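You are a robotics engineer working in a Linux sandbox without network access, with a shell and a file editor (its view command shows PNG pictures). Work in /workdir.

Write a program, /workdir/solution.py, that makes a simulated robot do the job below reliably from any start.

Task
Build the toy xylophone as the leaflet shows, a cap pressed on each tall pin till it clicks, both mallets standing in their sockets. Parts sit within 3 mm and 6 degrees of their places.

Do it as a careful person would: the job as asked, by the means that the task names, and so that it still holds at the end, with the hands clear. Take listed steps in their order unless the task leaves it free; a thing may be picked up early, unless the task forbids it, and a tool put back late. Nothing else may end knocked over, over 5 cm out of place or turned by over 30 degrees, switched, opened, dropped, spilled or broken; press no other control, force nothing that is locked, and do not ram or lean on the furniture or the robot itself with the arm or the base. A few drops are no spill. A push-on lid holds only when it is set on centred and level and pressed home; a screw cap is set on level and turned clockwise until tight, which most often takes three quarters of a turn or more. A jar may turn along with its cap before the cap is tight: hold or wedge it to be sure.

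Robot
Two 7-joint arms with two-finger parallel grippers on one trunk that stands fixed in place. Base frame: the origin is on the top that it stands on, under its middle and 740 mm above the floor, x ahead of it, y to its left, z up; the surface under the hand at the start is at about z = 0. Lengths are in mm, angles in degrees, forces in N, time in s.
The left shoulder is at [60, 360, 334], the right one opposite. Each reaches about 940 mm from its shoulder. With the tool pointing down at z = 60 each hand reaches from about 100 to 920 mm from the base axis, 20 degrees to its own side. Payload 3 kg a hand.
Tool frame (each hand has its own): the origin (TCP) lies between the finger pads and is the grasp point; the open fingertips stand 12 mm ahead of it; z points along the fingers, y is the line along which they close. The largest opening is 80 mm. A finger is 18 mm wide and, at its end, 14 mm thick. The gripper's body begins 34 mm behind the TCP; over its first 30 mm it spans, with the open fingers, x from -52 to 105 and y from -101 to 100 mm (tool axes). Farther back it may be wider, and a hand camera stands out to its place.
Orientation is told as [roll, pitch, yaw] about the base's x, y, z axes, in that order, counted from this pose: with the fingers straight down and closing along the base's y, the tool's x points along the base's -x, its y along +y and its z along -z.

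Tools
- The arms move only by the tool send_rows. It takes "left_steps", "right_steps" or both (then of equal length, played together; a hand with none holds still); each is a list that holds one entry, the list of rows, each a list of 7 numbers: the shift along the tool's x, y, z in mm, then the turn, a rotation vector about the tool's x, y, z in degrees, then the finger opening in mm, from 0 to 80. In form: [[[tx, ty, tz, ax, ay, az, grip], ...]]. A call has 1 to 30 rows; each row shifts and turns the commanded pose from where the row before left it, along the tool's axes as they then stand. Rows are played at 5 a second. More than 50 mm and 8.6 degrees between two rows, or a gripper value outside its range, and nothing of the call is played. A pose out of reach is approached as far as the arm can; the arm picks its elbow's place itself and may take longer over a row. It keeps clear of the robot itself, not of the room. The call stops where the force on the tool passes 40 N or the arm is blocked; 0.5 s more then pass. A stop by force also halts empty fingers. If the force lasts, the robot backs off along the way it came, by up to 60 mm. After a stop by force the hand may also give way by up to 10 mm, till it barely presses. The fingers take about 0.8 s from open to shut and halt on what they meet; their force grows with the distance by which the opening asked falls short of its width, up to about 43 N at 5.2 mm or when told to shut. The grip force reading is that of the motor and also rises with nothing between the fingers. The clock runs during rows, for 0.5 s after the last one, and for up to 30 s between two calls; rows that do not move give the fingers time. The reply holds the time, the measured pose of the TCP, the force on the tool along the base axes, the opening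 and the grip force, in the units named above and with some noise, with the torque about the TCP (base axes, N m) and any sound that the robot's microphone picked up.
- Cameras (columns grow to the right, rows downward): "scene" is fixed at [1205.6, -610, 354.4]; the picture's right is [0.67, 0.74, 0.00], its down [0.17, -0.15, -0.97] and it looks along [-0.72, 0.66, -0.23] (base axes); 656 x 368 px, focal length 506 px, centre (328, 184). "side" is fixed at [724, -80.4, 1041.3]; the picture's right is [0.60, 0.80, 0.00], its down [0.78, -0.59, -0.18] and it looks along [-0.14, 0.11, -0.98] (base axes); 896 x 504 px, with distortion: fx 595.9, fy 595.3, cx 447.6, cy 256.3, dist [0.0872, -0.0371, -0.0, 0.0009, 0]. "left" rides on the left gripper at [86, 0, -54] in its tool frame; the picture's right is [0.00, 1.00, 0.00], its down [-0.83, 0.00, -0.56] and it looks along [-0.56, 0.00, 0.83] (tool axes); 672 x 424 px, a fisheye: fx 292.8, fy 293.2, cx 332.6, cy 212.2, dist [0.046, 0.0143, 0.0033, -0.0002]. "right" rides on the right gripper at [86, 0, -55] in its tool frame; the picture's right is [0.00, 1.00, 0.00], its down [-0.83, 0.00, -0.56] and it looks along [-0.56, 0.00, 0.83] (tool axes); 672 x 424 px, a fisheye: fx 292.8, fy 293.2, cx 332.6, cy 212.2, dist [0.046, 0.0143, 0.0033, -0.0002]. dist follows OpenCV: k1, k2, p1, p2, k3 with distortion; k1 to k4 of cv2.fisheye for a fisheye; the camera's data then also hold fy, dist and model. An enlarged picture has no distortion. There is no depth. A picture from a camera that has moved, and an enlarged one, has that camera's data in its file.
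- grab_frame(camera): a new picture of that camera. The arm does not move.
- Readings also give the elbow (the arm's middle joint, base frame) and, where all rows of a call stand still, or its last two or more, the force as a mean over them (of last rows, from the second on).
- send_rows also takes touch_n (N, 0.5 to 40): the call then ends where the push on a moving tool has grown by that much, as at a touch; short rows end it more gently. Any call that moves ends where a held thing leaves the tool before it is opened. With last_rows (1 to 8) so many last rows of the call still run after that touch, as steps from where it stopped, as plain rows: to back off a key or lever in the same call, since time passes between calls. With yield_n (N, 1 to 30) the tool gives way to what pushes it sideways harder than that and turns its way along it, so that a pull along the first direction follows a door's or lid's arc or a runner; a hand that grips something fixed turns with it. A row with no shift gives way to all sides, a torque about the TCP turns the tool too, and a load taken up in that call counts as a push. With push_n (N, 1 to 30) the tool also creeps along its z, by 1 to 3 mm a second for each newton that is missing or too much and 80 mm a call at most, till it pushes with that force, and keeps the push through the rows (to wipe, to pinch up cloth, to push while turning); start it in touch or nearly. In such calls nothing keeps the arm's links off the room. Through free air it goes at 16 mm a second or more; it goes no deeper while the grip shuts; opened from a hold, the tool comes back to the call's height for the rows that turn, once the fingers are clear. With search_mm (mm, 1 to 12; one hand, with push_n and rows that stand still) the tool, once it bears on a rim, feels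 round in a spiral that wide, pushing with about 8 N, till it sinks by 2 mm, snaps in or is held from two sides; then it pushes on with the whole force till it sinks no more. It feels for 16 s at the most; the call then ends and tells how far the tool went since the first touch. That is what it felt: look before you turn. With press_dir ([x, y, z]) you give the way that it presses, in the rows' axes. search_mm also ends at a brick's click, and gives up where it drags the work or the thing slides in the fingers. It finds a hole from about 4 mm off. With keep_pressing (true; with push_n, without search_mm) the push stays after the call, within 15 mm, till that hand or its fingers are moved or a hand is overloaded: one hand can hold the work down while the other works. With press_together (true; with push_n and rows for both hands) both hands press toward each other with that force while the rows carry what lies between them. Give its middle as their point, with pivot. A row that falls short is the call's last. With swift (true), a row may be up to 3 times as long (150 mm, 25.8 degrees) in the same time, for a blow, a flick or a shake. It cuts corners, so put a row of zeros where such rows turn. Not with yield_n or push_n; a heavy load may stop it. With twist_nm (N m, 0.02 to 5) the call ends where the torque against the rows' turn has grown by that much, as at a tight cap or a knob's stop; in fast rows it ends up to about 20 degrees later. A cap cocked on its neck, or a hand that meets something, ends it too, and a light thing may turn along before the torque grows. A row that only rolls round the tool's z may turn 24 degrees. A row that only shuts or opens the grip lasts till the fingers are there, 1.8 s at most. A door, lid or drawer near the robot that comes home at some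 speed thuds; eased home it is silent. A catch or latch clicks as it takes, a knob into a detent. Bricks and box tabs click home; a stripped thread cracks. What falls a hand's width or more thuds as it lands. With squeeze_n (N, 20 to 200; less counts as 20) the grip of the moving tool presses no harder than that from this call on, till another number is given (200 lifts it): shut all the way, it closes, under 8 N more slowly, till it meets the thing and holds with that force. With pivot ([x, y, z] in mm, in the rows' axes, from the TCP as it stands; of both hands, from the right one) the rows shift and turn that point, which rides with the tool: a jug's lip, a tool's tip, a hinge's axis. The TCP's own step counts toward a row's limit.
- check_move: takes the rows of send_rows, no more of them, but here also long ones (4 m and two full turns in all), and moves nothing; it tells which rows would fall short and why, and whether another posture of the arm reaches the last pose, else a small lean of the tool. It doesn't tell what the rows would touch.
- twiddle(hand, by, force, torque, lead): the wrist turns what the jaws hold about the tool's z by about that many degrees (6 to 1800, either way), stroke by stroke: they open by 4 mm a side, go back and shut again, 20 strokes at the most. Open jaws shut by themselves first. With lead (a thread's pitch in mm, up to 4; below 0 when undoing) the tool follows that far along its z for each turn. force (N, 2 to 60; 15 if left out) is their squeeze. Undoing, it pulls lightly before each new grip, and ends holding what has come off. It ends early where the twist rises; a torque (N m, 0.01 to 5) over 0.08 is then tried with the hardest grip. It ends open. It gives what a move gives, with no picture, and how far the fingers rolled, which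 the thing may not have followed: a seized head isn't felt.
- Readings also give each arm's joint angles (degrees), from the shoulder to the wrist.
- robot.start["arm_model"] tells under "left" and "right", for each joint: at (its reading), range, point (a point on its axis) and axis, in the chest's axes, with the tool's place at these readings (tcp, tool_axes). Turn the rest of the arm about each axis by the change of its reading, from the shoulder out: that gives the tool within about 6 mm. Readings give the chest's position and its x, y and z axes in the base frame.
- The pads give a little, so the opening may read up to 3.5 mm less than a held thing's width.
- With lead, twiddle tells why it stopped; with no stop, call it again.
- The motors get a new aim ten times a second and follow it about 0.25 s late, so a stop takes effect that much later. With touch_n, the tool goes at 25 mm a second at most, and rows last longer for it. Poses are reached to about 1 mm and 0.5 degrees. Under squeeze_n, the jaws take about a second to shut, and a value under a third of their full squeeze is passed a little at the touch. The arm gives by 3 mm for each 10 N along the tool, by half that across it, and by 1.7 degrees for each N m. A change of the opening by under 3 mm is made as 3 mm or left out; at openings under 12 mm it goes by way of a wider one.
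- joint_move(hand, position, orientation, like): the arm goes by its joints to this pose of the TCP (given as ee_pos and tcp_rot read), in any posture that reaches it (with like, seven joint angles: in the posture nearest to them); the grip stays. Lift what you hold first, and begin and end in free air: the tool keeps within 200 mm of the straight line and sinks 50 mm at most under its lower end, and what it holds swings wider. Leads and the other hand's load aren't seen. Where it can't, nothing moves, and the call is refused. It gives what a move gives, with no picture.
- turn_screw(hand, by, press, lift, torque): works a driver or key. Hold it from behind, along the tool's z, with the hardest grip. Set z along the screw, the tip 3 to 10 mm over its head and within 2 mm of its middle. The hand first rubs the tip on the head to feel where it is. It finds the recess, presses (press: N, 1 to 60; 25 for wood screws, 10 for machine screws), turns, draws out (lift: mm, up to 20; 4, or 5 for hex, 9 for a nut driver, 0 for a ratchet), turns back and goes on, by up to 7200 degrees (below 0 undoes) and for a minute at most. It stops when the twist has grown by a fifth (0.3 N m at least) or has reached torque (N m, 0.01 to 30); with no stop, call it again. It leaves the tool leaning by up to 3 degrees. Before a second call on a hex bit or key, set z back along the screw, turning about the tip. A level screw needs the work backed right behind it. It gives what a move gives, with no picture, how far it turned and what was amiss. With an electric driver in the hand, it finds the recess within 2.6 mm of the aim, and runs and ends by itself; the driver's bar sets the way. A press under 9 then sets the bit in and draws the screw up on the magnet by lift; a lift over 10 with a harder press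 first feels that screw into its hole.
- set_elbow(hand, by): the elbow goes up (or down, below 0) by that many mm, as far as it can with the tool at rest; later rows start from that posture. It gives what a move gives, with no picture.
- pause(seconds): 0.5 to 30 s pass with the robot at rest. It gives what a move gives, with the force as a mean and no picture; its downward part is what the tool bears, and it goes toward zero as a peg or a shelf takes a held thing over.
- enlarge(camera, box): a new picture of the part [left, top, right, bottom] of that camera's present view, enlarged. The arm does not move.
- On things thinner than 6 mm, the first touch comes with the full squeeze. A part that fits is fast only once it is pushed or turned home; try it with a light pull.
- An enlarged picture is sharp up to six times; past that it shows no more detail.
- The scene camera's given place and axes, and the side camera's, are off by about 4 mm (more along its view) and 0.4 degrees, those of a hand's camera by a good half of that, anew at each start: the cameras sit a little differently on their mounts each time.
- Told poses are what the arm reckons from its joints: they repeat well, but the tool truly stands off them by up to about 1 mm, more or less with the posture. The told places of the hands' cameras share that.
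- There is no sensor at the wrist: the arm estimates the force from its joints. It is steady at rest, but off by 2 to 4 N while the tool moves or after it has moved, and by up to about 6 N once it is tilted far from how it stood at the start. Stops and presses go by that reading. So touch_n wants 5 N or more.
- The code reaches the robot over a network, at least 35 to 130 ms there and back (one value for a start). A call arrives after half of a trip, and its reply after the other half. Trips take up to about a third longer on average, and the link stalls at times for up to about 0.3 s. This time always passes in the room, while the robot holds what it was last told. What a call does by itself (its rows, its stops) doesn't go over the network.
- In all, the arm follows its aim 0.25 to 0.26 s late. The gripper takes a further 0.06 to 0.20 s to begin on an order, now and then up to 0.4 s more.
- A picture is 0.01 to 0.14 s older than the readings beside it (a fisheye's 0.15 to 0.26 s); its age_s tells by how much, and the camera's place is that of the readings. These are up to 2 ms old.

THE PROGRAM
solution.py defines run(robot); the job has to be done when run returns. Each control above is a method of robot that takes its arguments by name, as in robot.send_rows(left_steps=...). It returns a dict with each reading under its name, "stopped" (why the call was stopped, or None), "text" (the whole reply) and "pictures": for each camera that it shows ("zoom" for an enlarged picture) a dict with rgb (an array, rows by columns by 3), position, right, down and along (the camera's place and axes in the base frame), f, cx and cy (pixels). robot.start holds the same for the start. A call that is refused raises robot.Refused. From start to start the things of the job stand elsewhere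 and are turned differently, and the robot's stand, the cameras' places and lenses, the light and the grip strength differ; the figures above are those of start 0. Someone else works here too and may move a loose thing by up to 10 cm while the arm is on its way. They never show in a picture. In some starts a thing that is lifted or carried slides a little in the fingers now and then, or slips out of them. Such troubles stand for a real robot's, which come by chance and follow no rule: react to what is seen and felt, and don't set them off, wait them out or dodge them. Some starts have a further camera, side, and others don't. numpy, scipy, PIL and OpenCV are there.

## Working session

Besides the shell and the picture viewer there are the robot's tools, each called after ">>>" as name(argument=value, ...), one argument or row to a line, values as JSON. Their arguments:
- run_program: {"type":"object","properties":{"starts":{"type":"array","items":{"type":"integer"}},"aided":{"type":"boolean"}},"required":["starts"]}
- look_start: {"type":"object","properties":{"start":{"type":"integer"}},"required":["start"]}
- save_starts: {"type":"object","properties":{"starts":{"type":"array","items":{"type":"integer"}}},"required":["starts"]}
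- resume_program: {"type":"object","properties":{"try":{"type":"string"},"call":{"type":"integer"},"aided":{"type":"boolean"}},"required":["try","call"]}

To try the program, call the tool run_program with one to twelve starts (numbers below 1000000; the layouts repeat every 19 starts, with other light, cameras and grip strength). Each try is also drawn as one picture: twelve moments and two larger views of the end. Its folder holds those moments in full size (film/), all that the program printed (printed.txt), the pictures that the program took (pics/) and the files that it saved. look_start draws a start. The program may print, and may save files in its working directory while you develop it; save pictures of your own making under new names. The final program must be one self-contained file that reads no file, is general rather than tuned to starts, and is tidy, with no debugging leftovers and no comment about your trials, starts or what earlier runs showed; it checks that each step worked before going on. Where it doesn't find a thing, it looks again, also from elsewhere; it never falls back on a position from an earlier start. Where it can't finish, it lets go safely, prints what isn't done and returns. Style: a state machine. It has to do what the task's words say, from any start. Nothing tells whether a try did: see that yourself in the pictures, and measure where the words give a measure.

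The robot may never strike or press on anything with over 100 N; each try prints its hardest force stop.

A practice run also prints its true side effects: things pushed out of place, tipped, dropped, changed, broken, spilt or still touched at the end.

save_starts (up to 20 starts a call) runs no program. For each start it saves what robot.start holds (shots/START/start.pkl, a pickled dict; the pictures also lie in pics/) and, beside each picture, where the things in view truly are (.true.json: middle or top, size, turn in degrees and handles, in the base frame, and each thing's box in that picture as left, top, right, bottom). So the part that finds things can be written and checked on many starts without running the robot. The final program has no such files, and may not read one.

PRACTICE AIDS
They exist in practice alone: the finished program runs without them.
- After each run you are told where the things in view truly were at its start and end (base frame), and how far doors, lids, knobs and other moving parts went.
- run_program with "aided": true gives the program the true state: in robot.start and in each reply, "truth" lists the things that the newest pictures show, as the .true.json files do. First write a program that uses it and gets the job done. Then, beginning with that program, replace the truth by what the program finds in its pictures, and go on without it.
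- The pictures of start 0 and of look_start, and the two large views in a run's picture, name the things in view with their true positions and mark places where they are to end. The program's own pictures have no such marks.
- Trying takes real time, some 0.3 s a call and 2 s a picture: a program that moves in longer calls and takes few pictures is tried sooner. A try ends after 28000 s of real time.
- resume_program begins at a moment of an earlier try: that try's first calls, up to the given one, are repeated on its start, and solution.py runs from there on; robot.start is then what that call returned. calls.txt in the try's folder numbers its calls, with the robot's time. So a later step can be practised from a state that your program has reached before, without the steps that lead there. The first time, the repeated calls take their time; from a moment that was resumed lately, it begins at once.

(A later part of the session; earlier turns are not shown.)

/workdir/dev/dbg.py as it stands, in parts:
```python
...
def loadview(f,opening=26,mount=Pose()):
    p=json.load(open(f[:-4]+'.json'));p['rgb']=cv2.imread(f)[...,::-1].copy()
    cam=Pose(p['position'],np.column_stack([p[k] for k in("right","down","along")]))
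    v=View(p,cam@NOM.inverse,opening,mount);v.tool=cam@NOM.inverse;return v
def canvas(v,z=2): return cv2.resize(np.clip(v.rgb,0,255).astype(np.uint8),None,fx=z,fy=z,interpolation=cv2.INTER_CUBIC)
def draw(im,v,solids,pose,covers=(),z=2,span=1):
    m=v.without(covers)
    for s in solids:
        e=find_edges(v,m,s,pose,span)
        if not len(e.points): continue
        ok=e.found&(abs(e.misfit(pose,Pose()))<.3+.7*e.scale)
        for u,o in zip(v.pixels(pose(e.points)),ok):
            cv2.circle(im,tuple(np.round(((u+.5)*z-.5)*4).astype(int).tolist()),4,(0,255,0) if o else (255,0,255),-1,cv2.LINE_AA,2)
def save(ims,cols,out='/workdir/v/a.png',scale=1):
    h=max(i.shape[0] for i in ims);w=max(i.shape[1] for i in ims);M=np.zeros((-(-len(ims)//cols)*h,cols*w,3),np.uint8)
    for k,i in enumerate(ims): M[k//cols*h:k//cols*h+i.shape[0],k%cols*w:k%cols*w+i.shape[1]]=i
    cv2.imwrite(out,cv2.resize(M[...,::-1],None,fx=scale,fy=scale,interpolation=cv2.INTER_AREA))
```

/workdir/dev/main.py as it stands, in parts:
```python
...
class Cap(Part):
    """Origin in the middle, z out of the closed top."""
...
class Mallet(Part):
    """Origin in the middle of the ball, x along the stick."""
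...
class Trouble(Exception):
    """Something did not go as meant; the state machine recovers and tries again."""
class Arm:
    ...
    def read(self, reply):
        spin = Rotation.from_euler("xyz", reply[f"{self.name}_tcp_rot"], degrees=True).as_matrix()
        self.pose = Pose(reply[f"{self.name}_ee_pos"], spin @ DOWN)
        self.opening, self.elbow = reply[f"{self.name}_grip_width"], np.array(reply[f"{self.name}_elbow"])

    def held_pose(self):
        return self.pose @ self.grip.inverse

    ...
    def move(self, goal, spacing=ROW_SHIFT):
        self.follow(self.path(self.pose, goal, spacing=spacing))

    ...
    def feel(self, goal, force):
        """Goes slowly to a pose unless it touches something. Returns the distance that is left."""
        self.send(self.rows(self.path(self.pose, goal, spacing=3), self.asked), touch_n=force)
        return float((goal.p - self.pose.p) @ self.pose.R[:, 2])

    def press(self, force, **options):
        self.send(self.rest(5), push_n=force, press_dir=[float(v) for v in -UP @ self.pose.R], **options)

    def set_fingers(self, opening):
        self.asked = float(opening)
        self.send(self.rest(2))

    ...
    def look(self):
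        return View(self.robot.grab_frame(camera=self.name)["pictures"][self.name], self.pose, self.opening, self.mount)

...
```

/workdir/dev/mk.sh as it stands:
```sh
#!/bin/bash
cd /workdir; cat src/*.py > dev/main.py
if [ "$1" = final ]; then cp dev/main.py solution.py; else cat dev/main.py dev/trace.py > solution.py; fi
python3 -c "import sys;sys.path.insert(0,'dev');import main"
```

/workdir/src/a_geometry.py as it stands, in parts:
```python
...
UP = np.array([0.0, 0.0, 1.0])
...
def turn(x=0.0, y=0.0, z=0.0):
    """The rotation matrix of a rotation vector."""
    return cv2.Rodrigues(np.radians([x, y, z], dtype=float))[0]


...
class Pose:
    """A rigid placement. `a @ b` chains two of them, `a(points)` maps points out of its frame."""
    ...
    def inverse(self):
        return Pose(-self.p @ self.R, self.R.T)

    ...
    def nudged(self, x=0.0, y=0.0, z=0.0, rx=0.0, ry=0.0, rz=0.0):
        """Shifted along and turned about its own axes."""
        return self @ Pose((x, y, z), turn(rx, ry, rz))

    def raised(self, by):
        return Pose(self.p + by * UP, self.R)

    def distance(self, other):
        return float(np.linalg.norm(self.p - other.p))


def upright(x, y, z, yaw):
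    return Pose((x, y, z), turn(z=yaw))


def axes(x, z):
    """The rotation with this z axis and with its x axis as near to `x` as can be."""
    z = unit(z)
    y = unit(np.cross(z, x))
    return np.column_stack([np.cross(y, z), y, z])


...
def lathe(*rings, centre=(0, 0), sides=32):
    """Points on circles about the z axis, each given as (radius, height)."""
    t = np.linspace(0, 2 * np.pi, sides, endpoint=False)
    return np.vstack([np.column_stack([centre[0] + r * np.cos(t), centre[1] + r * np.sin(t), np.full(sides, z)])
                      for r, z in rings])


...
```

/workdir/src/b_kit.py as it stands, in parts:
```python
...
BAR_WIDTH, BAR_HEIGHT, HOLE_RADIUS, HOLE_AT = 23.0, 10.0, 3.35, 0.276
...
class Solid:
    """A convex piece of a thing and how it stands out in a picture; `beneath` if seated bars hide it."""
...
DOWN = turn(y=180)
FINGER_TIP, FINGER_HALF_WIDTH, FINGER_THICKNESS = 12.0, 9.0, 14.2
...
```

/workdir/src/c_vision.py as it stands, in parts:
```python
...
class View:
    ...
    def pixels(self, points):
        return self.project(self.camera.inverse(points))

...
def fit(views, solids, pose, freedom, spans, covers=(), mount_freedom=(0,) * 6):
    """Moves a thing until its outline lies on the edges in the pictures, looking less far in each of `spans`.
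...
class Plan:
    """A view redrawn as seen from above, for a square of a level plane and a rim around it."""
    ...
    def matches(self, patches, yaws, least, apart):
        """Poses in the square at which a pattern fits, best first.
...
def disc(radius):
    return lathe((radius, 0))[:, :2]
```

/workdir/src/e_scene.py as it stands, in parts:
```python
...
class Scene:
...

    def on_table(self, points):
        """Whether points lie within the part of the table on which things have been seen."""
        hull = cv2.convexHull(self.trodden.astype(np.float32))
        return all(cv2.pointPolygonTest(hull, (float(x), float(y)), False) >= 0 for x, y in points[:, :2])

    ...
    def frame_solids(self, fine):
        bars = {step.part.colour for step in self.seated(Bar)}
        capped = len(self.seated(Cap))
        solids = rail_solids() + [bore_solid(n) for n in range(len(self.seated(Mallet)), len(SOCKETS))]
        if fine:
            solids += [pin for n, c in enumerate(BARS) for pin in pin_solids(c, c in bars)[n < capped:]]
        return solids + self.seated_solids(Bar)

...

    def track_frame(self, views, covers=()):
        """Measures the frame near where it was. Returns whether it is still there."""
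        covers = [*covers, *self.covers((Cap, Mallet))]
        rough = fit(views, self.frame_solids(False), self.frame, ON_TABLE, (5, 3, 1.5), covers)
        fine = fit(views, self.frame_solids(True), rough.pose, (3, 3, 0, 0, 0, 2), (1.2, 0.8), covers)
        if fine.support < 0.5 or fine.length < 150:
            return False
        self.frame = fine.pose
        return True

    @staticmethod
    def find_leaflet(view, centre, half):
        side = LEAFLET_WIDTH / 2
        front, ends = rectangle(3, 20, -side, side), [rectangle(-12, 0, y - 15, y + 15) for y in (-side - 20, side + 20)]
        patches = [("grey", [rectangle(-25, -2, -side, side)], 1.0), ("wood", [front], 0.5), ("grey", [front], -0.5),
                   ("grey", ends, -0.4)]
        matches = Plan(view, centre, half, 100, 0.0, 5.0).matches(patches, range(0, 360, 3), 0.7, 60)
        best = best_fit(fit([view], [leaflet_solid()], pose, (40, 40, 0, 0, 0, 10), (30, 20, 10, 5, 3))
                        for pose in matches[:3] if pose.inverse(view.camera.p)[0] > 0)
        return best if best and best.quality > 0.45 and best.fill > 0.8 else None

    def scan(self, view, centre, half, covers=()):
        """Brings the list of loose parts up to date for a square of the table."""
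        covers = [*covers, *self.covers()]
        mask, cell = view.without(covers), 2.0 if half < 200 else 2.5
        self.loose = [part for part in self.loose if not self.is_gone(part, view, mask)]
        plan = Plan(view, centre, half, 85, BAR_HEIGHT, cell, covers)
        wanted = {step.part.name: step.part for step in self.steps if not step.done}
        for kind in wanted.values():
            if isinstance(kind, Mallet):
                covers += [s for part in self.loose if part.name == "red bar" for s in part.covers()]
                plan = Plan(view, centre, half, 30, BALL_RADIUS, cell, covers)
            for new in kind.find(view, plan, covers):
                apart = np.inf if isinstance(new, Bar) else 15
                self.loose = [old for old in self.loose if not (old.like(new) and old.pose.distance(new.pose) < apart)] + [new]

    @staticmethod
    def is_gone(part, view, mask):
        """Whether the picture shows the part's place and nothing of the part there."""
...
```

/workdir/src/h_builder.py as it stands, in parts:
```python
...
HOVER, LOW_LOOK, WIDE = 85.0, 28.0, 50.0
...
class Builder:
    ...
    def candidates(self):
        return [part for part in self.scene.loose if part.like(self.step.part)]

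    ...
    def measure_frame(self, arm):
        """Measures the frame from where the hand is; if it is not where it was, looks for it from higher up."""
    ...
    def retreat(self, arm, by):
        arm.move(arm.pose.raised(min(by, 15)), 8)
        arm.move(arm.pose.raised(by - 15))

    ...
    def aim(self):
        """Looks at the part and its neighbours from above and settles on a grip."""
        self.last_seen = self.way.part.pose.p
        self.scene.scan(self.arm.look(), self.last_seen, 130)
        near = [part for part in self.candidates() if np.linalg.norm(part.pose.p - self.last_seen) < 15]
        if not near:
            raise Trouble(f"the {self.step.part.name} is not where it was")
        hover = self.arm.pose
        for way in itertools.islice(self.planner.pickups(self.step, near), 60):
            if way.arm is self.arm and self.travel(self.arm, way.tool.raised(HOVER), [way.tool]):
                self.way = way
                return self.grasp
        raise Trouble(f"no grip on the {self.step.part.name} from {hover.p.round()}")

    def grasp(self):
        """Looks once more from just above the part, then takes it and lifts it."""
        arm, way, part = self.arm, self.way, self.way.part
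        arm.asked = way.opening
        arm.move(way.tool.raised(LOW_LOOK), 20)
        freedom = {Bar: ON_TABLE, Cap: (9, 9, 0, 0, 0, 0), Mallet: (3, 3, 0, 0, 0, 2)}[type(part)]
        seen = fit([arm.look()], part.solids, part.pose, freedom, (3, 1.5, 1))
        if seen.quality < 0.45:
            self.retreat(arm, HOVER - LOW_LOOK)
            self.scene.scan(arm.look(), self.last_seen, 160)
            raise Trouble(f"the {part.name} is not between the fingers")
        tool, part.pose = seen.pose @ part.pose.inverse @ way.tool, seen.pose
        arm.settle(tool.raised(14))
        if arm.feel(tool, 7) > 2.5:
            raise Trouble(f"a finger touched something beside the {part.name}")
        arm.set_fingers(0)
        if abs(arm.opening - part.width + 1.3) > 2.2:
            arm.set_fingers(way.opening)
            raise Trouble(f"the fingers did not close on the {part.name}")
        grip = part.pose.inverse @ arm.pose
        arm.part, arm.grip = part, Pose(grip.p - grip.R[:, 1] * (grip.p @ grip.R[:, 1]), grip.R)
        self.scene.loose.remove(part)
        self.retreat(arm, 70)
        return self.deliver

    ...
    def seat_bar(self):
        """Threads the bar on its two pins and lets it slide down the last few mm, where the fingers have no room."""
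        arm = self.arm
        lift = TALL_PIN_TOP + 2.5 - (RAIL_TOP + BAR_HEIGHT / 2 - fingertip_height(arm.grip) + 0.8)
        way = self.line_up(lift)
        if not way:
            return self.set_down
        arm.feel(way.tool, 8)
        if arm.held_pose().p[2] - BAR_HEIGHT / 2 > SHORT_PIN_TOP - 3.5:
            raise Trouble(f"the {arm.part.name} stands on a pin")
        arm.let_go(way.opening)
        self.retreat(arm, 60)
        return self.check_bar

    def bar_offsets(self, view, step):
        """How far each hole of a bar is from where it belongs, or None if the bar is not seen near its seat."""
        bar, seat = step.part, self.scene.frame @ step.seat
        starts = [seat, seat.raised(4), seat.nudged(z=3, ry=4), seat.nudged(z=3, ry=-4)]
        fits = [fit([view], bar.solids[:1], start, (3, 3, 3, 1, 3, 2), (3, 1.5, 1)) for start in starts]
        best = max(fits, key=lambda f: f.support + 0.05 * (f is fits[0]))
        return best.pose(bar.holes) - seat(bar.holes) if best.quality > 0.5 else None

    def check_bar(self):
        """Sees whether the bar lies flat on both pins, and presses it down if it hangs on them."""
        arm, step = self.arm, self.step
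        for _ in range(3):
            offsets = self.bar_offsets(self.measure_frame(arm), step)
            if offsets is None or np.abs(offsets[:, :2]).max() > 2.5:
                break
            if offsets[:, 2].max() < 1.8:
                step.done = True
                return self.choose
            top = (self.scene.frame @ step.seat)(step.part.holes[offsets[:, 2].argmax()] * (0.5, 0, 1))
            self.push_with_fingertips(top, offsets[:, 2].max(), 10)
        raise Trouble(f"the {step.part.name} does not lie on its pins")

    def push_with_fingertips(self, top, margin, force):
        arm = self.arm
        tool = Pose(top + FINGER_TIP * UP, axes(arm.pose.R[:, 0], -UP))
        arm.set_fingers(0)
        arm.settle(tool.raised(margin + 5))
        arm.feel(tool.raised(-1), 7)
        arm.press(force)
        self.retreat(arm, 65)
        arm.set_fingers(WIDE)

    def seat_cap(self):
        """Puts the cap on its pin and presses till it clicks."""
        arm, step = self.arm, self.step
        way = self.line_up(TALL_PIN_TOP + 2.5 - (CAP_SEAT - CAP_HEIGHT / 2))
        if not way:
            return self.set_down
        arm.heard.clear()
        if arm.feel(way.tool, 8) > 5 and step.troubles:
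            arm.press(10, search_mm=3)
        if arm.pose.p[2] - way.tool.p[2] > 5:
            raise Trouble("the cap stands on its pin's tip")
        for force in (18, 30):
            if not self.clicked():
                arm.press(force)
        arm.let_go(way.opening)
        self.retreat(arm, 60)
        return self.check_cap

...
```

```bash
cd /workdir && python3 - <<'E'
import re
def sub(f,a,b,c=1):
    s=open(f).read();assert a in s,(f,a);open(f,'w').write(s.replace(a,b,c))
f='src/e_scene.py'
s=open(f).read()
i=s.index('    def track_frame');j=s.index('    @staticmethod\n    def find_leaflet')
s=s[:i]+'''    def track_frame(self, views, covers=()):
        """Measures the frame near where it was. Returns whether it is still there.

        The rails tell little about a shift along them, so the pins are tried at several such shifts.
        """
        covers, solids = [*covers, *self.covers((Cap, Mallet))], self.frame_solids(True)

        def refined(pose):
            return fit(views, solids, pose, (3, 3, 0, 0, 0, 2), (2.5, 1.5, 1, 0.8), covers)

        best = refined(self.frame)
        if best.support < 0.68 or best.pose.distance(self.frame) > 1.8:
            rough = fit(views, self.frame_solids(False), self.frame, (0.3, 20, 0, 0, 0, 20), (6, 3), covers).pose
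            starts = [best.pose] + [rough.nudged(x=x) for x in (-7, -3.5, 0, 3.5, 7)]
            best = refined(max(map(refined, starts), key=lambda f: f.support).pose)
        if best.support < 0.55 or best.length < 150:
            return False
        self.frame = best.pose
        return True

'''+s[j:]
open(f,'w').write(s)
sub(f,'''        """Brings the list of loose parts up to date for a square of the table."""
''','''        """Brings the list of loose parts up to date for a square of the table. Returns those that it saw."""
''')
sub(f,'''        wanted = {step.part.name: step.part for step in self.steps if not step.done}
''','''        wanted, seen = {step.part.name: step.part for step in self.steps if not step.done}, []
''')
sub(f,'''old.pose.distance(new.pose) < apart)] + [new]
''','''old.pose.distance(new.pose) < apart)] + [new]
                seen.append(new)
        return seen
''')
f='src/h_builder.py'
sub(f,'''        self.scene.scan(self.arm.look(), self.last_seen, 130)
        near = [part for part in self.candidates() if np.linalg.norm(part.pose.p - self.last_seen) < 15]
        if not near:
''','''        seen = self.scene.scan(self.arm.look(), self.last_seen, 130)
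        near = [part for part in self.candidates() if part in seen and np.linalg.norm(part.pose.p - self.last_seen) < 15]
        if not near:
            self.scene.forget(self.way.part)
''')
sub('src/e_scene.py','''    def on_table(''','''    def forget(self, part):
        self.loose = [other for other in self.loose if other is not part]

    def on_table(''')
sub(f,'self.scene.loose.remove(part)','self.scene.forget(part)')
s=open(f).read()
i=s.index('    def bar_offsets');j=s.index('    def seat_cap')
s=s[:i]+'''    def bar_offsets(self, view, step):
        """How far each hole of a bar is from where it belongs, or None if the bar is not seen near its seat."""
        bar, seat = step.part, self.scene.frame @ step.seat
        starts = [seat, seat.raised(4), seat.nudged(z=3, ry=4), seat.nudged(z=3, ry=-4)]
        fits = [fit([view], bar.solids[:1], start, (3, 3, 3, 1, 3, 2), (3, 1.5, 1)) for start in starts]
        best = max(fits, key=lambda f: f.support + 0.05 * (f is fits[0]))
        return best.pose(bar.holes) - seat(bar.holes) if best.quality > 0.5 else None

    def check_bar(self):
        """Sees whether the bar lies flat on both pins. If it looks high, the fingertips press it down and feel its height."""
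        step = self.step
        offsets = self.bar_offsets(self.measure_frame(self.arm), step)
        if offsets is None or np.abs(offsets[:, :2]).max() > 2.5:
            raise Trouble(f"the {step.part.name} does not lie on its pins")
        high, top = offsets[:, 2].max(), self.scene.frame(step.seat.p) + BAR_HEIGHT / 2 * UP
        if high > 2 and self.push_with_fingertips(top, high, 10) > 2:
            raise Trouble(f"the {step.part.name} hangs on its pins")
        step.done = True
        return self.choose

    def push_with_fingertips(self, top, margin, force):
        """Presses on a part whose top should come to `top`. Returns by how much it stays higher."""
        arm = self.arm
        tool = Pose(top + FINGER_TIP * UP, axes(arm.pose.R[:, 0], -UP))
        arm.set_fingers(0)
        arm.move(tool.raised(margin + 5), 12)
        arm.feel(tool.raised(-1), 7)
        arm.press(force)
        left = arm.pose.p[2] - tool.p[2]
        self.retreat(arm, 65)
        arm.set_fingers(WIDE)
        return left

'''+s[j:]
open(f,'w').write(s)
sub(f,'''        arm.feel(way.tool, 8)
        if arm.held_pose()''','''        if arm.feel(way.tool, 8) > 8 and self.step.troubles:
            arm.press(8, search_mm=3)
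        if arm.held_pose()''')
E
dev/mk.sh
```

```text
(no output)
```

>>> run_program(
  starts=[0,1],
)

```text
start 0: the program ran to its end; ended at 778 s after 724 calls; force stops 0; side effects: none; picture: runs/015_start0/film.png
truly, at the start (base frame, mm): xylophone frame middle [539.0, -184.0, 26.0], turned -153.0 degrees; red xylophone bar middle [450.0, 190.0, 5.0], turned -90.0 degrees; orange xylophone bar middle [450.0, 150.0, 5.0], turned -90.0 degrees; yellow xylophone bar middle [460.0, 110.0, 5.0], turned -90.0 degrees; green xylophone bar middle [460.0, 70.0, 5.0], turned -90.0 degrees; teal xylophone bar middle [618.0, 283.0, 5.0], turned -88.0 degrees; blue xylophone bar middle [605.0, 230.0, 5.0], turned -90.0 degrees; purple xylophone bar middle [605.0, 190.0, 5.0], turned -90.0 degrees; pink xylophone bar middle [585.0, 150.0, 5.0], turned -90.0 degrees; xylophone mallet middle [451.0, 230.0, 10.0], turned -90.0 degrees; xylophone mallet middle [437.0, 289.0, 10.0], turned -96.0 degrees; pin cap middle [650.0, 65.0, 8.0], turned -160.0 degrees; pin cap middle [665.0, -2.0, 8.0], turned -17.0 degrees; pin cap middle [575.0, -5.0, 8.0], turned -44.0 degrees; pin cap middle [561.0, 76.0, 8.0], turned -152.0 degrees; pin cap middle [600.0, 51.0, 8.0], turned 104.0 degrees
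truly, at the end (base frame, mm): xylophone frame middle [538.0, -183.0, 26.0], turned -153.0 degrees; red xylophone bar middle [653.0, -125.0, 35.0], turned 27.0 degrees; orange xylophone bar middle [620.0, -141.0, 35.0], turned -153.0 degrees; yellow xylophone bar middle [586.0, -158.0, 35.0], turned -153.0 degrees; green xylophone bar middle [554.0, -175.0, 35.0], turned -153.0 degrees; teal xylophone bar middle [521.0, -191.0, 35.0], turned -153.0 degrees; blue xylophone bar middle [488.0, -208.0, 35.0], turned -153.0 degrees; purple xylophone bar middle [455.0, -225.0, 35.0], turned -153.0 degrees; pink xylophone bar middle [422.0, -241.0, 35.0], turned -153.0 degrees; xylophone mallet middle [451.0, 230.0, 10.0], turned -90.0 degrees; xylophone mallet middle [494.0, -286.0, 86.0], turned 12.0 degrees; pin cap middle [435.0, -268.0, 49.0], turned -177.0 degrees; pin cap middle [638.0, -177.0, 49.0], turned -39.0 degrees; pin cap middle [604.0, -191.0, 49.0], turned -65.0 degrees; pin cap middle [503.0, -237.0, 49.0], turned -162.0 degrees; pin cap middle [536.0, -222.0, 49.0], turned 87.0 degrees
Trouble: the mallet is not where it was
Trouble: the mallet is not where it was
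Trouble: the mallet is not where it was
Trouble: the mallet is not where it was
Trouble: the mallet is not where it was
Trouble: the mallet is not where it was
Trouble: the mallet is not where it was
Trouble: the mallet is not where it was
Trouble: the mallet is not where it was
Trouble: the mallet is not where it was
Trouble: the mallet is not where it was
Trouble: the mallet is not where it was
Trouble: the mallet is not where it was
Trouble: the mallet is not where it was
Trouble: the mallet is not where it was
Not done: a mallet in socket 2

start 1: the program crashed; ended at 618 s after 527 calls; force stops 0; side effects: xylo cap7 is still touched; picture: runs/015_start1/film.png
truly, at the start (base frame, mm): xylophone frame middle [528.0, -210.0, 26.0], turned 98.0 degrees; red xylophone bar middle [450.0, 140.0, 5.0], turned -90.0 degrees; orange xylophone bar middle [450.0, 100.0, 5.0], turned -90.0 degrees; yellow xylophone bar middle [460.0, 60.0, 5.0], turned -90.0 degrees; green xylophone bar middle [460.0, 20.0, 5.0], turned -90.0 degrees; teal xylophone bar middle [648.0, 242.0, 5.0], turned -100.0 degrees; blue xylophone bar middle [605.0, 180.0, 5.0], turned -90.0 degrees; purple xylophone bar middle [605.0, 140.0, 5.0], turned -90.0 degrees; pink xylophone bar middle [585.0, 100.0, 5.0], turned -90.0 degrees; xylophone mallet middle [451.0, 180.0, 10.0], turned -90.0 degrees; xylophone mallet middle [447.0, 245.0, 10.0], turned -89.0 degrees; pin cap middle [668.0, -49.0, 8.0], turned 139.0 degrees; pin cap middle [676.0, 4.0, 8.0], turned 116.0 degrees; pin cap middle [586.0, 27.0, 8.0], turned -52.0 degrees; pin cap middle [565.0, -18.0, 8.0], turned 61.0 degrees; pin cap middle [640.0, 22.0, 8.0], turned -71.0 degrees
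truly, at the end (base frame, mm): xylophone frame middle [527.0, -211.0, 26.0], turned 98.0 degrees; red xylophone bar middle [545.0, -340.0, 35.0], turned -82.0 degrees; orange xylophone bar middle [539.0, -303.0, 35.0], turned -82.0 degrees; yellow xylophone bar middle [534.0, -266.0, 35.0], turned -82.0 degrees; green xylophone bar middle [529.0, -229.0, 35.0], turned -82.0 degrees; teal xylophone bar middle [524.0, -193.0, 35.0], turned -82.0 degrees; blue xylophone bar middle [519.0, -156.0, 35.0], turned 97.0 degrees; purple xylophone bar middle [514.0, -119.0, 35.0], turned -82.0 degrees; pink xylophone bar middle [510.0, -83.0, 35.0], turned -83.0 degrees; xylophone mallet middle [451.0, 180.0, 10.0], turned -90.0 degrees; xylophone mallet middle [447.0, 245.0, 10.0], turned -89.0 degrees; pin cap middle [500.0, -308.0, 49.0], turned 149.0 degrees; pin cap middle [497.0, -271.0, 49.0], turned 95.0 degrees; pin cap middle [493.0, -234.0, 49.0], turned -75.0 degrees; pin cap middle [503.0, -345.0, 49.0], turned 29.0 degrees; pin cap middle [491.0, -197.0, 49.0], turned -75.0 degrees
Trouble: the purple bar stands on a pin
Traceback (most recent call last):
  File "solution.py", line 1604, in run
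    try: b.run()
         ~~~~~^^
  File "solution.py", line 1105, in run
    state = state()
  File "solution.py", line 1595, in g
    try: nxt=f(self)
             ~^^^^^^
  File "solution.py", line 1337, in set_down
    for way in itertools.islice(self.planner.set_downs(arm, self.step), 12):
               ~~~~~~~~~~~~~~~~^^^^^^^^^^^^^^^^^^^^^^^^^^^^^^^^^^^^^^^^^^^^
  File "solution.py", line 1022, in set_downs
    strain = self.strain(arm, tool) + min(self.strain(self.other(arm), tool.nudged(rz=r)) for r in (0, 180)).clip(0, 20)
                                      ^^^^^^^^^^^^^^^^^^^^^^^^^^^^^^^^^^^^^^^^^^^^^^^^^^^^^^^^^^^^^^^^^^^^^^^^^^^
AttributeError: 'float' object has no attribute 'clip'
```

```bash
cd /workdir; cat > dev/sum.py <<'E'
import sys,re,glob
# compact per-step summary of a run's trace
for d in sys.argv[1:]:
  for f in sorted(glob.glob(f'/workdir/runs/{d}*/trace.txt')):
    L=open(f).read().splitlines();out=[];cur=None;seq=[]
    for l in L:
        if l.startswith('STATE'):
            m=re.match(r'STATE (\S+) (.*) (left|right) t=(\d+)',l);st,w,a,t=m.groups()
            if st in('set_down','search','hand_over','inspect'): seq.append(st+'@'+t)
            cur=(st,w,a,t)
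        elif l.startswith('TROUBLE'): seq.append('!'+l[8:70]+'@'+cur[3])
    print(f.split('/')[-2],L[-1],'simt',cur[3],'snaps',sum('snap' in l for l in L),'thuds',sum('thud' in l for l in L));print('   ',' | '.join(seq)[:900])
E
python3 dev/sum.py 015; grep -n "STATE" runs/015_start0/trace.txt | sed -n '108,130p'; grep -n "STATE" runs/015_start1/trace.txt | tail -12
```

```text
015_start0 END real 953 cpu 73 done 17 troubles 15 simt 771 snaps 8 thuds 0
    !the mallet is not where it was@622 | !the mallet is not where it was@624 | !the mallet is not where it was@625 | search@625 | !the mallet is not where it was@632 | hand_over@646 | search@687 | !the mallet is not where it was@708 | search@708 | !the mallet is not where it was@718 | search@718 | !the mallet is not where it was@728 | search@728 | !the mallet is not where it was@738 | search@738 | !the mallet is not where it was@748 | !the mallet is not where it was@750 | !the mallet is not where it was@751 | !the mallet is not where it was@753 | search@753 | !the mallet is not where it was@759 | search@759 | !the mallet is not where it was@769 | !the mallet is not where it was@771
015_start1 END real 774 cpu 72 done 14 troubles 1 simt 618 snaps 6 thuds 0
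    !the purple bar stands on a pin@305 | set_down@618
811:STATE choose a mallet in socket 1 left t=625 cpu=63
813:STATE search a mallet in socket 1 left t=625 cpu=63
816:STATE choose a mallet in socket 1 left t=629 cpu=63
819:STATE aim a mallet in socket 1 left t=632 cpu=64
822:STATE recover a mallet in socket 1 left t=632 cpu=64
824:STATE choose a mallet in socket 1 left t=632 cpu=64
827:STATE aim a mallet in socket 1 left t=634 cpu=64
831:STATE grasp a mallet in socket 1 left t=635 cpu=65
843:STATE deliver a mallet in socket 1 left t=646 cpu=65
844:STATE hand_over a mallet in socket 1 left t=646 cpu=65
869:STATE seat_mallet a mallet in socket 1 right t=669 cpu=65
899:STATE check_mallet a mallet in socket 1 right t=687 cpu=66
903:STATE choose a mallet in socket 1 right t=687 cpu=66
905:STATE search a mallet in socket 2 right t=687 cpu=66
917:STATE choose a mallet in socket 2 left t=705 cpu=67
920:STATE aim a mallet in socket 2 left t=708 cpu=67
923:STATE recover a mallet in socket 2 left t=708 cpu=67
925:STATE choose a mallet in socket 2 left t=708 cpu=67
927:STATE search a mallet in socket 2 left t=708 cpu=67
932:STATE choose a mallet in socket 2 left t=714 cpu=67
935:STATE aim a mallet in socket 2 left t=718 cpu=68
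938:STATE recover a mallet in socket 2 left t=718 cpu=68
940:STATE choose a mallet in socket 2 left t=718 cpu=68
654:STATE check_cap a cap on the teal bar's tall pin right t=558 cpu=63
658:STATE choose a cap on the teal bar's tall pin right t=558 cpu=63
661:STATE aim a cap on the blue bar's tall pin right t=564 cpu=66
665:STATE grasp a cap on the blue bar's tall pin right t=566 cpu=67
677:STATE deliver a cap on the blue bar's tall pin right t=577 cpu=67
680:STATE seat_cap a cap on the blue bar's tall pin right t=577 cpu=67
698:STATE check_cap a cap on the blue bar's tall pin right t=596 cpu=68
702:STATE choose a cap on the blue bar's tall pin right t=596 cpu=68
706:STATE aim a cap on the purple bar's tall pin right t=603 cpu=71
711:STATE grasp a cap on the purple bar's tall pin right t=606 cpu=71
724:STATE deliver a cap on the purple bar's tall pin right t=618 cpu=71
736:STATE set_down a cap on the purple bar's tall pin right t=618 cpu=72
```

View /workdir/runs/015_start0/film.png

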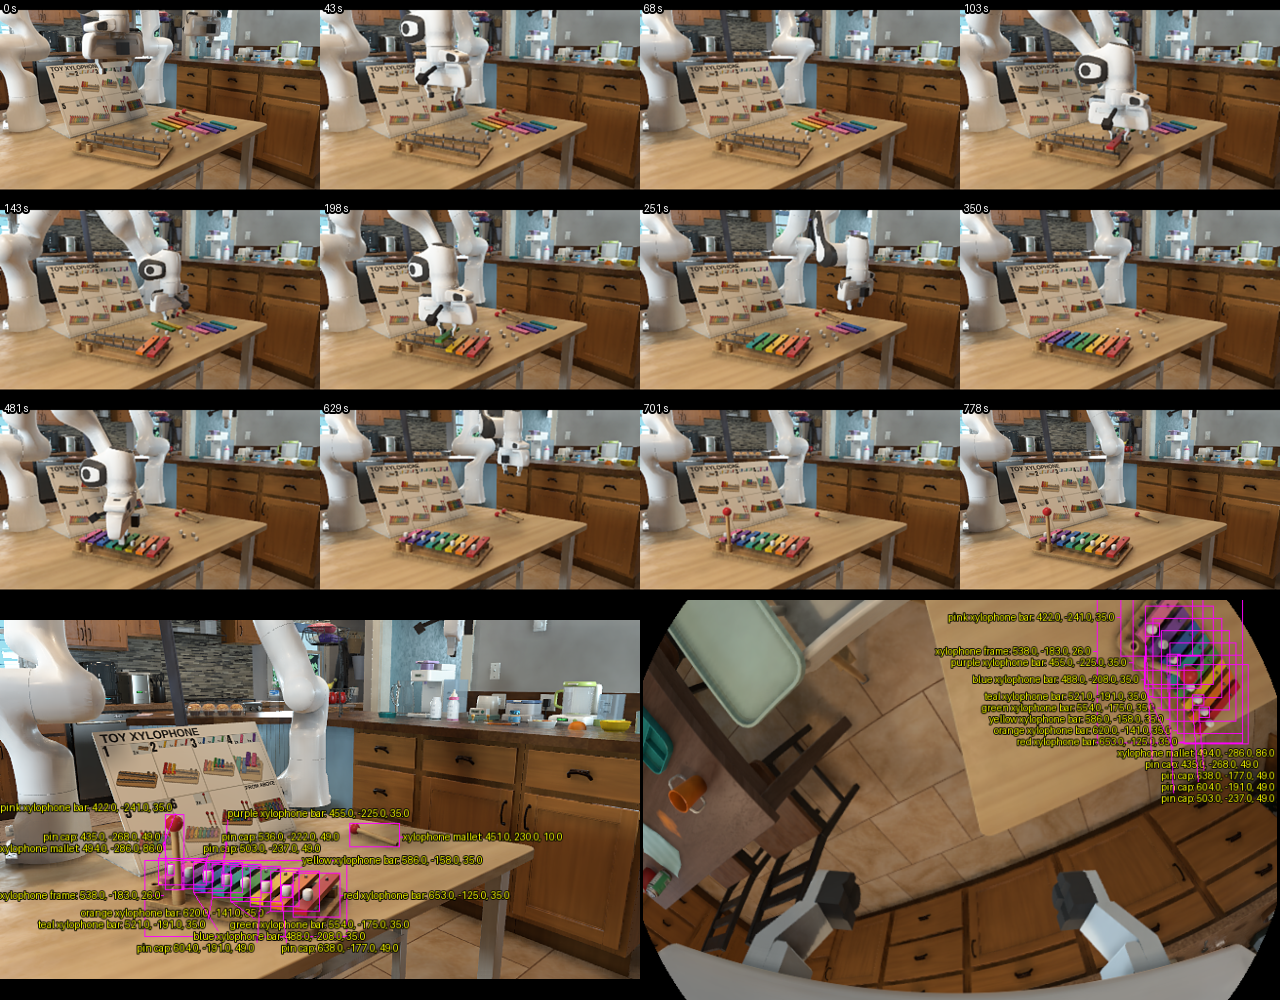

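```bash
cd /workdir && sed -n '905,935p' runs/015_start0/trace.txt | cut -c1-170; sed -n '706,737p' runs/015_start1/trace.txt | cut -c1-170; ls runs/015_start0/pics/*.png | tail -32 | xargs -n1 basename | tr '\n' ' '; ls runs/015_start1/pics/*.png | tail -5
```

```text
STATE search a mallet in socket 2 right t=687 cpu=66
  #629 send r 9  -> [496.7, -286.2, 219.2] [0.4, 0.0, -50.5] w 79.9 F [-0.1, -0.4, 0.8] q [6, -8, 4, 146, 1, 41, 59]  
  #630 grab_frame right
  #632 send r 8  -> [496.7, -285.9, 219.9] [0.0, 0.1, -0.2] w 79.9 F [3.6, 1.7, -0.2] q [9, -8, 1, 146, 0, 42, 10]  
  #633 grab_frame right
  #635 send r 8  -> [496.9, -286.0, 220.8] [0.2, 0.1, 49.4] w 79.9 F [0.9, 0.8, 0.4] q [13, -8, -3, 146, -1, 42, -39]  
  #636 grab_frame right
  #638 send r 8  -> [496.6, -286.0, 220.2] [-0.3, 0.2, 99.5] w 79.9 F [2.0, 1.2, 3.1] q [16, -8, -7, 146, -2, 42, -88]  
  #639 grab_frame right
  #641 send r 18  -> [380.7, -620.4, 450.0] [-0.2, 0.1, -30.0] w 79.9 F [2.0, 0.3, 0.3] q [-24, -27, -12, 128, -6, 79, -4]  
  #643 send l 17  -> [430.7, 269.9, 400.0] [-0.1, 0.2, -90.0] w 79.9 F [-0.5, 0.9, 0.5] q [21, -32, -6, 140, -4, 72, -73]  
  #644 grab_frame left
STATE choose a mallet in socket 2 left t=705 cpu=67
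  #646 send l 13  -> [454.5, 226.6, 100.2] [0.3, -3.1, 177.9] w 49.9 F [-1.6, -0.1, 1.3] q [37, 7, -17, 151, 8, 25, -170]  
    way left cost 1.8 [454.3, 227.5, 14.7] y-2.0 t3.4 open 24.0 grip [65.0, 0.0, 4.5] y-0.0 t0.0
STATE aim a mallet in socket 2 left t=708 cpu=67
  #647 grab_frame left
TROUBLE the mallet is not where it was
STATE recover a mallet in socket 2 left t=708 cpu=67
  #648 grab_frame left
STATE choose a mallet in socket 2 left t=708 cpu=67
    way left cost 1.8 [454.3, 227.5, 14.7] y-2.0 t3.4 open 24.0 grip [65.0, 0.0, 4.5] y-0.0 t0.0
STATE search a mallet in socket 2 left t=708 cpu=67
  #650 send l 11  -> [414.0, 220.6, 220.6] [-0.2, 0.1, -111.5] w 79.9 F [-1.4, 0.0, 0.0] q [34, -19, -14, 157, -7, 42, -85]  
  #651 grab_frame left
  #653 send l 8  -> [413.8, 219.7, 219.7] [-0.2, 0.0, -61.5] w 79.9 F [0.4, -0.5, 0.6] q [27, -19, -5, 157, -2, 42, -38]  
  #654 grab_frame left
STATE choose a mallet in socket 2 left t=714 cpu=67
  #656 send l 17  -> [455.4, 229.5, 99.4] [0.1, -3.1, -179.9] w 49.9 F [-1.2, -0.1, 0.8] q [32, 7, -13, 151, 7, 25, -167]  
    way left cost 1.4 [455.5, 229.5, 14.6] y0.1 t3.4 open 24.0 grip [65.0, 0.0, 4.5] y-0.0 t0.0
STATE aim a mallet in socket 2 left t=718 cpu=68
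STATE aim a cap on the purple bar's tall pin right t=603 cpu=71
  #512 grab_frame right
  #514 send r 2  -> [388.8, -18.7, 100.1] [0.3, 0.0, 150.1] w 50.2 F [0.5, -2.6, -1.0] q [9, 16, 34, 142, -21, 26, -89]  
  #515 set_ r 0 {'hand': 'right', 'by': 150} -> [388.7, -18.6, 100.1] [0.3, 0.0, 150.1] w 50.2 F [0.6, -2.7, -1.0] q [9, 16, 34, 142, -21, 26, -89]  
    way right cost 0.2 [388.2, -18.7, 15.5] y-30.0 t0.0 open 28.0 grip [0.0, 0.0, 8.0] y-30.0 t0.0
STATE grasp a cap on the purple bar's tall pin right t=606 cpu=71
  #516 send r 4  -> [387.7, -18.9, 43.0] [-0.2, -0.2, 150.1] w 28.2 F [-1.8, 0.1, -0.8] q [16, 26, 25, 140, -32, 20, -81]  
  #517 grab_frame right
    fit grasp [387.4, -18.1, 7.5] y0.0 t0.0 d [-0.8, 0.61, 0.0] [0.0, 0.0, 0.0] n39 s0.92 f1.00
  #518 send r 2  -> [388.0, -18.5, 33.5] [-0.4, 0.3, 150.1] w 28.2 F [0.3, -0.2, 0.6] q [18, 27, 23, 139, -34, 18, -79]  
  #519 send r 2  -> [387.0, -18.1, 31.5] [0.2, 0.0, 150.1] w 28.2 F [0.1, -0.7, 0.7] q [18, 27, 23, 139, -34, 19, -79]  
  #520 send r 2  -> [387.3, -17.2, 29.5] [0.2, 0.0, 149.6] w 28.2 F [0.0, -0.6, 0.3] q [18, 28, 23, 138, -34, 19, -79]  
  #521 send r 2  -> [388.2, -18.4, 29.6] [-0.3, -0.1, 150.1] w 28.2 F [-0.3, -0.7, 0.1] q [18, 28, 23, 139, -34, 18, -79]  
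  #522 send r 2  -> [387.2, -18.3, 29.6] [0.2, 0.0, 150.1] w 28.2 F [-0.1, -0.2, 0.5] q [18, 28, 23, 138, -34, 19, -79]  
  #523 send r 5 {'touch_n': 7} -> [387.3, -18.3, 15.4] [0.2, 0.0, 150.1] w 28.2 F [-0.1, -0.8, 0.7] q [20, 30, 21, 138, -36, 18, -77]  
  #524 send r 2  -> [387.2, -18.5, 15.4] [-0.3, -0.1, 150.1] w 14.2 F [0.0, -0.5, 0.1] q [19, 30, 21, 138, -36, 17, -77]  
  #525 send r 3  -> [387.2, -19.0, 30.6] [0.1, 0.1, 150.1] w 14.2 F [-0.5, 0.0, -0.8] q [18, 28, 23, 139, -34, 19, -79]  
  #526 send r 3  -> [386.9, -18.5, 85.1] [0.1, 0.1, 150.1] w 14.2 F [0.6, -2.5, 0.1] q [10, 19, 32, 141, -25, 25, -86]  
STATE deliver a cap on the purple bar's tall pin right t=618 cpu=71
  #527 enlarge right
    fit measure_grip [386.4, -18.2, 77.2] y-29.9 t0.4 d [-0.6, -0.02, 0.01] [-0.0, -0.0, -0.0] n17 s0.41 f1.00
    fit measure_grip [383.0, -16.3, 75.3] y-29.8 t14.6 d [1.01, 0.02, -2.14] [0.0, -0.4, 0.0] n17 s0.24 f0.94
    fit measure_grip [383.9, -16.7, 76.1] y-29.9 t0.4 d [2.52, 0.05, -1.13] [0.0, 0.2, -0.0] n17 s0.29 f0.94
    fit measure_grip [383.2, -16.4, 75.8] y-30.0 t13.9 d [2.06, 0.02, -0.96] [0.0, 0.1, -0.0] n15 s0.27 f0.93
    fit measure_grip [390.1, -20.3, 78.7] y-29.8 t13.4 d [3.92, 0.05, 0.57] [0.0, 0.8, 0.0] n15 s0.73 f0.93
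    fit measure_grip [389.0, -19.7, 77.7] y-29.9 t0.4 d [2.43, 0.06, 0.5] [0.0, 0.1, -0.0] n16 s0.56 f0.94
    fit measure_grip [388.2, -19.3, 77.5] y-30.0 t13.6 d [1.4, 0.01, 0.61] [-0.0, -0.2, -0.0] n14 s0.36 f1.00
    fit measure_grip [390.2, -20.3, 78.7] y-29.8 t14.1 d [-1.79, 0.07, 2.0] [-0.0, 0.1, -0.0] n15 s0.67 f0.93
    fit measure_grip [390.7, -20.7, 79.3] y-29.9 t0.5 d [-1.66, 0.0, 2.11] [-0.0, -0.1, 0.0] n16 s0.62 f0.94
    fit measure_grip [391.2, -21.0, 80.2] y-30.0 t13.3 d [-1.71, -0.03, 2.68] [-0.0, -0.5, -0.0] n16 s0.69 f1.00
STATE set_down a cap on the purple bar's tall pin right t=618 cpu=72
Traceback (most recent call last):
698_left.png 699_left.png 702_left.png 705_left.png 708_left.png 709_left.png 712_left.png 715_left.png 718_left.png 719_left.png 722_left.png 725_left.png 729_left.png 730_left.png 733_left.png 736_left.png 739_left.png 740_left.png 743_left.png 744_left.png 747_left.png 748_left.png 751_left.png 752_left.png 755_left.png 758_left.png 759_left.png 762_left.png 765_left.png 768_left.png 769_left.png 772_left.png runs/015_start1/pics/541_right.png
runs/015_start1/pics/555_right.png
runs/015_start1/pics/559_right.png
runs/015_start1/pics/564_right.png
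runs/015_start1/pics/575_zoom.png
```

```bash
cd /workdir && cat dev/mont.py; python3 dev/mont.py v/a.png 3 0.75 runs/015_start0/pics/708_left.png runs/015_start0/pics/729_left.png runs/015_start0/pics/705_left.png runs/015_start1/pics/575_zoom.png runs/015_start1/pics/564_right.png $(ls runs/015_start1/pics/*zoom.png | tail -2 | head -1); grep -h "fit measure_grip" runs/015_start[01]/trace.txt | grep " n[12][0-9] " | awk '{print $(NF-1)}' | sort | uniq -c | tr '\n' ' '
```

```text
import sys,cv2,numpy as np,pickle
def mont(files,out,cols=2,scale=1.0):
    ims=[cv2.imread(f) for f in files]
    ims=[cv2.resize(i,None,fx=scale,fy=scale,interpolation=cv2.INTER_AREA if scale<1 else cv2.INTER_CUBIC) for i in ims]
    h=max(i.shape[0] for i in ims); w=max(i.shape[1] for i in ims)
    rows=(len(ims)+cols-1)//cols
    M=np.zeros((rows*h,cols*w,3),np.uint8)
    for k,i in enumerate(ims):
        r,c=divmod(k,cols); M[r*h:r*h+i.shape[0],c*w:c*w+i.shape[1]]=i
        cv2.putText(M,files[k][-28:],(c*w+3,r*h+14),0,0.45,(0,255,255),1)
    cv2.imwrite(out,M)
if __name__=='__main__':
    mont(sys.argv[4:],sys.argv[1],int(sys.argv[2]),float(sys.argv[3]))
      1 s0.24       1 s0.27       1 s0.29       1 s0.36       1 s0.41       1 s0.56       1 s0.62       1 s0.67       1 s0.69       1 s0.73       1 s0.76       1 s0.82       3 s0.88       1 s0.89       5 s0.94      17 s1.00 
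```

View /workdir/v/a.png

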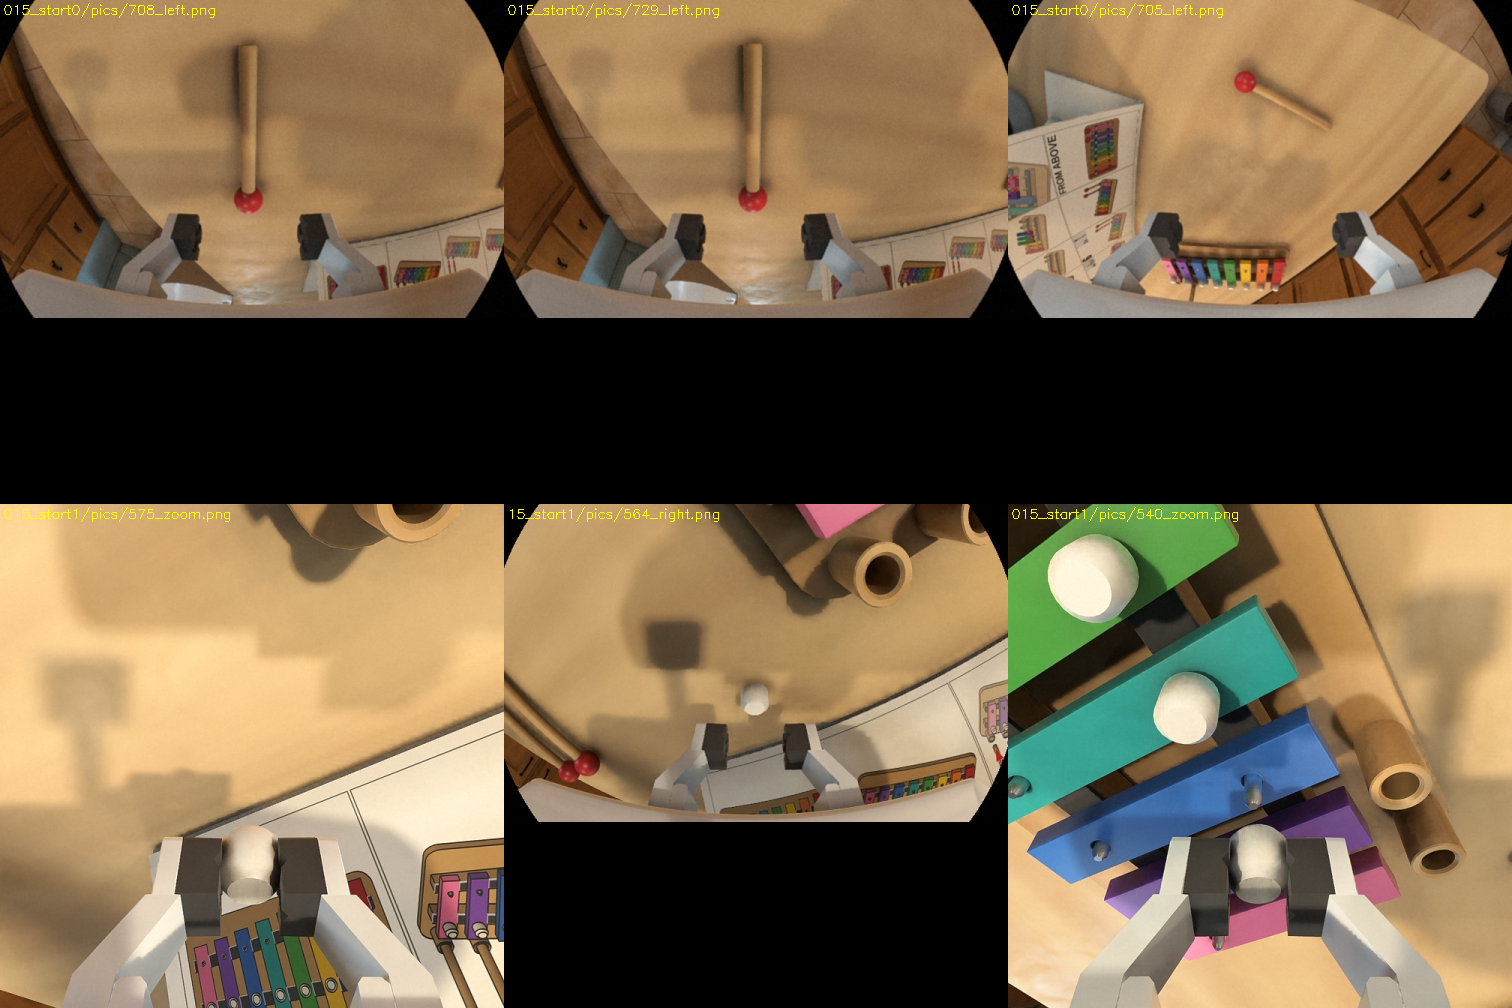

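```bash
cd /workdir/dev && cat > t8.py <<'E'
from dbg import *
M=Pose((0.29,2.17,-4.8),turn(.14,0,0))
ims=[]
for n in('708','729','705'):
    v=loadview(f'/workdir/runs/015_start0/pics/{n}_left.png',50,M)
    plan=Plan(v,(390,230),130,30,14,2.0)
    ms=plan.matches([("red", [disc(12)], 1.0), ("red", [disc(27), disc(21)], -2.0)], [0], 0.2, 30)
    for p in ms[:3]:
        b=fit([v],[Mallet.ball],upright(*p.p[:2],14,0),(9,9,0,0,0,0),(6,3,1.5))
        print(n,p.p,b.pose.p,b.length,b.support,b.fill)
    im=canvas(v,4);draw(im,v,[Mallet.ball],b.pose,z=4);u=(v.pixels(b.pose.p)*4).astype(int);ims.append(im[u[1]-150:u[1]+150,u[0]-150:u[0]+150])
M=Pose()
import re
print([l for l in open('/workdir/runs/015_start1/trace.txt') if 'mount' in l])
for n in('575','540'):
    v=loadview(f'/workdir/runs/015_start1/pics/{n}_zoom.png',14.2,M)
    p=v.tool@Pose((0,0,8),DOWN)
    sol=Cap.solids+[Solid(lathe((5.5,7.5)),'plain')]
    f=fit([v],sol,p,(3,1,1,0,.7,0),(2.5,1.5,.8,.5));print((v.tool.inverse@f.pose).p,f.length,f.support)
    im=canvas(v,2);draw(im,v,sol,f.pose,z=2,span=.5);u=(v.pixels(p.p)*2).astype(int);ims.append(im[u[1]-150:u[1]+150,u[0]-150:u[0]+150])
save(ims,5)
E
python3 t8.py
```

```text
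708 [386. 230.  14.] [391.89373831 229.76510451  14.        ] 61 0.5737704918032787 0.7704918032786885
729 [386. 228.  14.] [391.45638862 229.49179439  14.        ] 61 0.5409836065573771 0.7868852459016393
705 [390. 230.  14.] [390.20799496 229.74586758  14.        ] 51 0.7254901960784313 1.0
['    fit calibrate [527.0, -209.5, 0.0] y97.5 t0.0 d [4.01, -1.33, 0.0] [0.0, 0.0, 0.1] n2405 s0.95 f0.92 mount [-1.09 -1.63 -5.03] [-0.12  0.02  0.02]\n', '    fit calibrate [527.2, -210.1, 0.0] y97.5 t0.0 d [-0.61, -0.16, 0.0] [0.0, 0.0, 0.0] n3920 s0.91 f0.95 mount [0.28 0.18 0.4 ] [ 0.02 -0.09 -0.06]\n', '    fit calibrate [528.4, -211.2, 0.0] y97.7 t0.0 d [-3.06, 2.78, 0.0] [0.0, 0.0, 0.2] n2472 s0.91 f0.92 mount [-0.64 -2.26  4.3 ] [ 0.1  -0.07 -0.05]\n', '    fit calibrate [528.3, -211.2, 0.0] y97.7 t0.0 d [0.03, 0.06, 0.0] [0.0, 0.0, 0.0] n4017 s0.91 f0.95 mount [0.09 0.27 0.06] [ 0.08 -0.05 -0.04]\n']
[2.38142723 0.02508632 8.33782556] 33 0.6060606060606061
[ 1.82063366 -0.34244574  8.30009476] 32 0.6875
```

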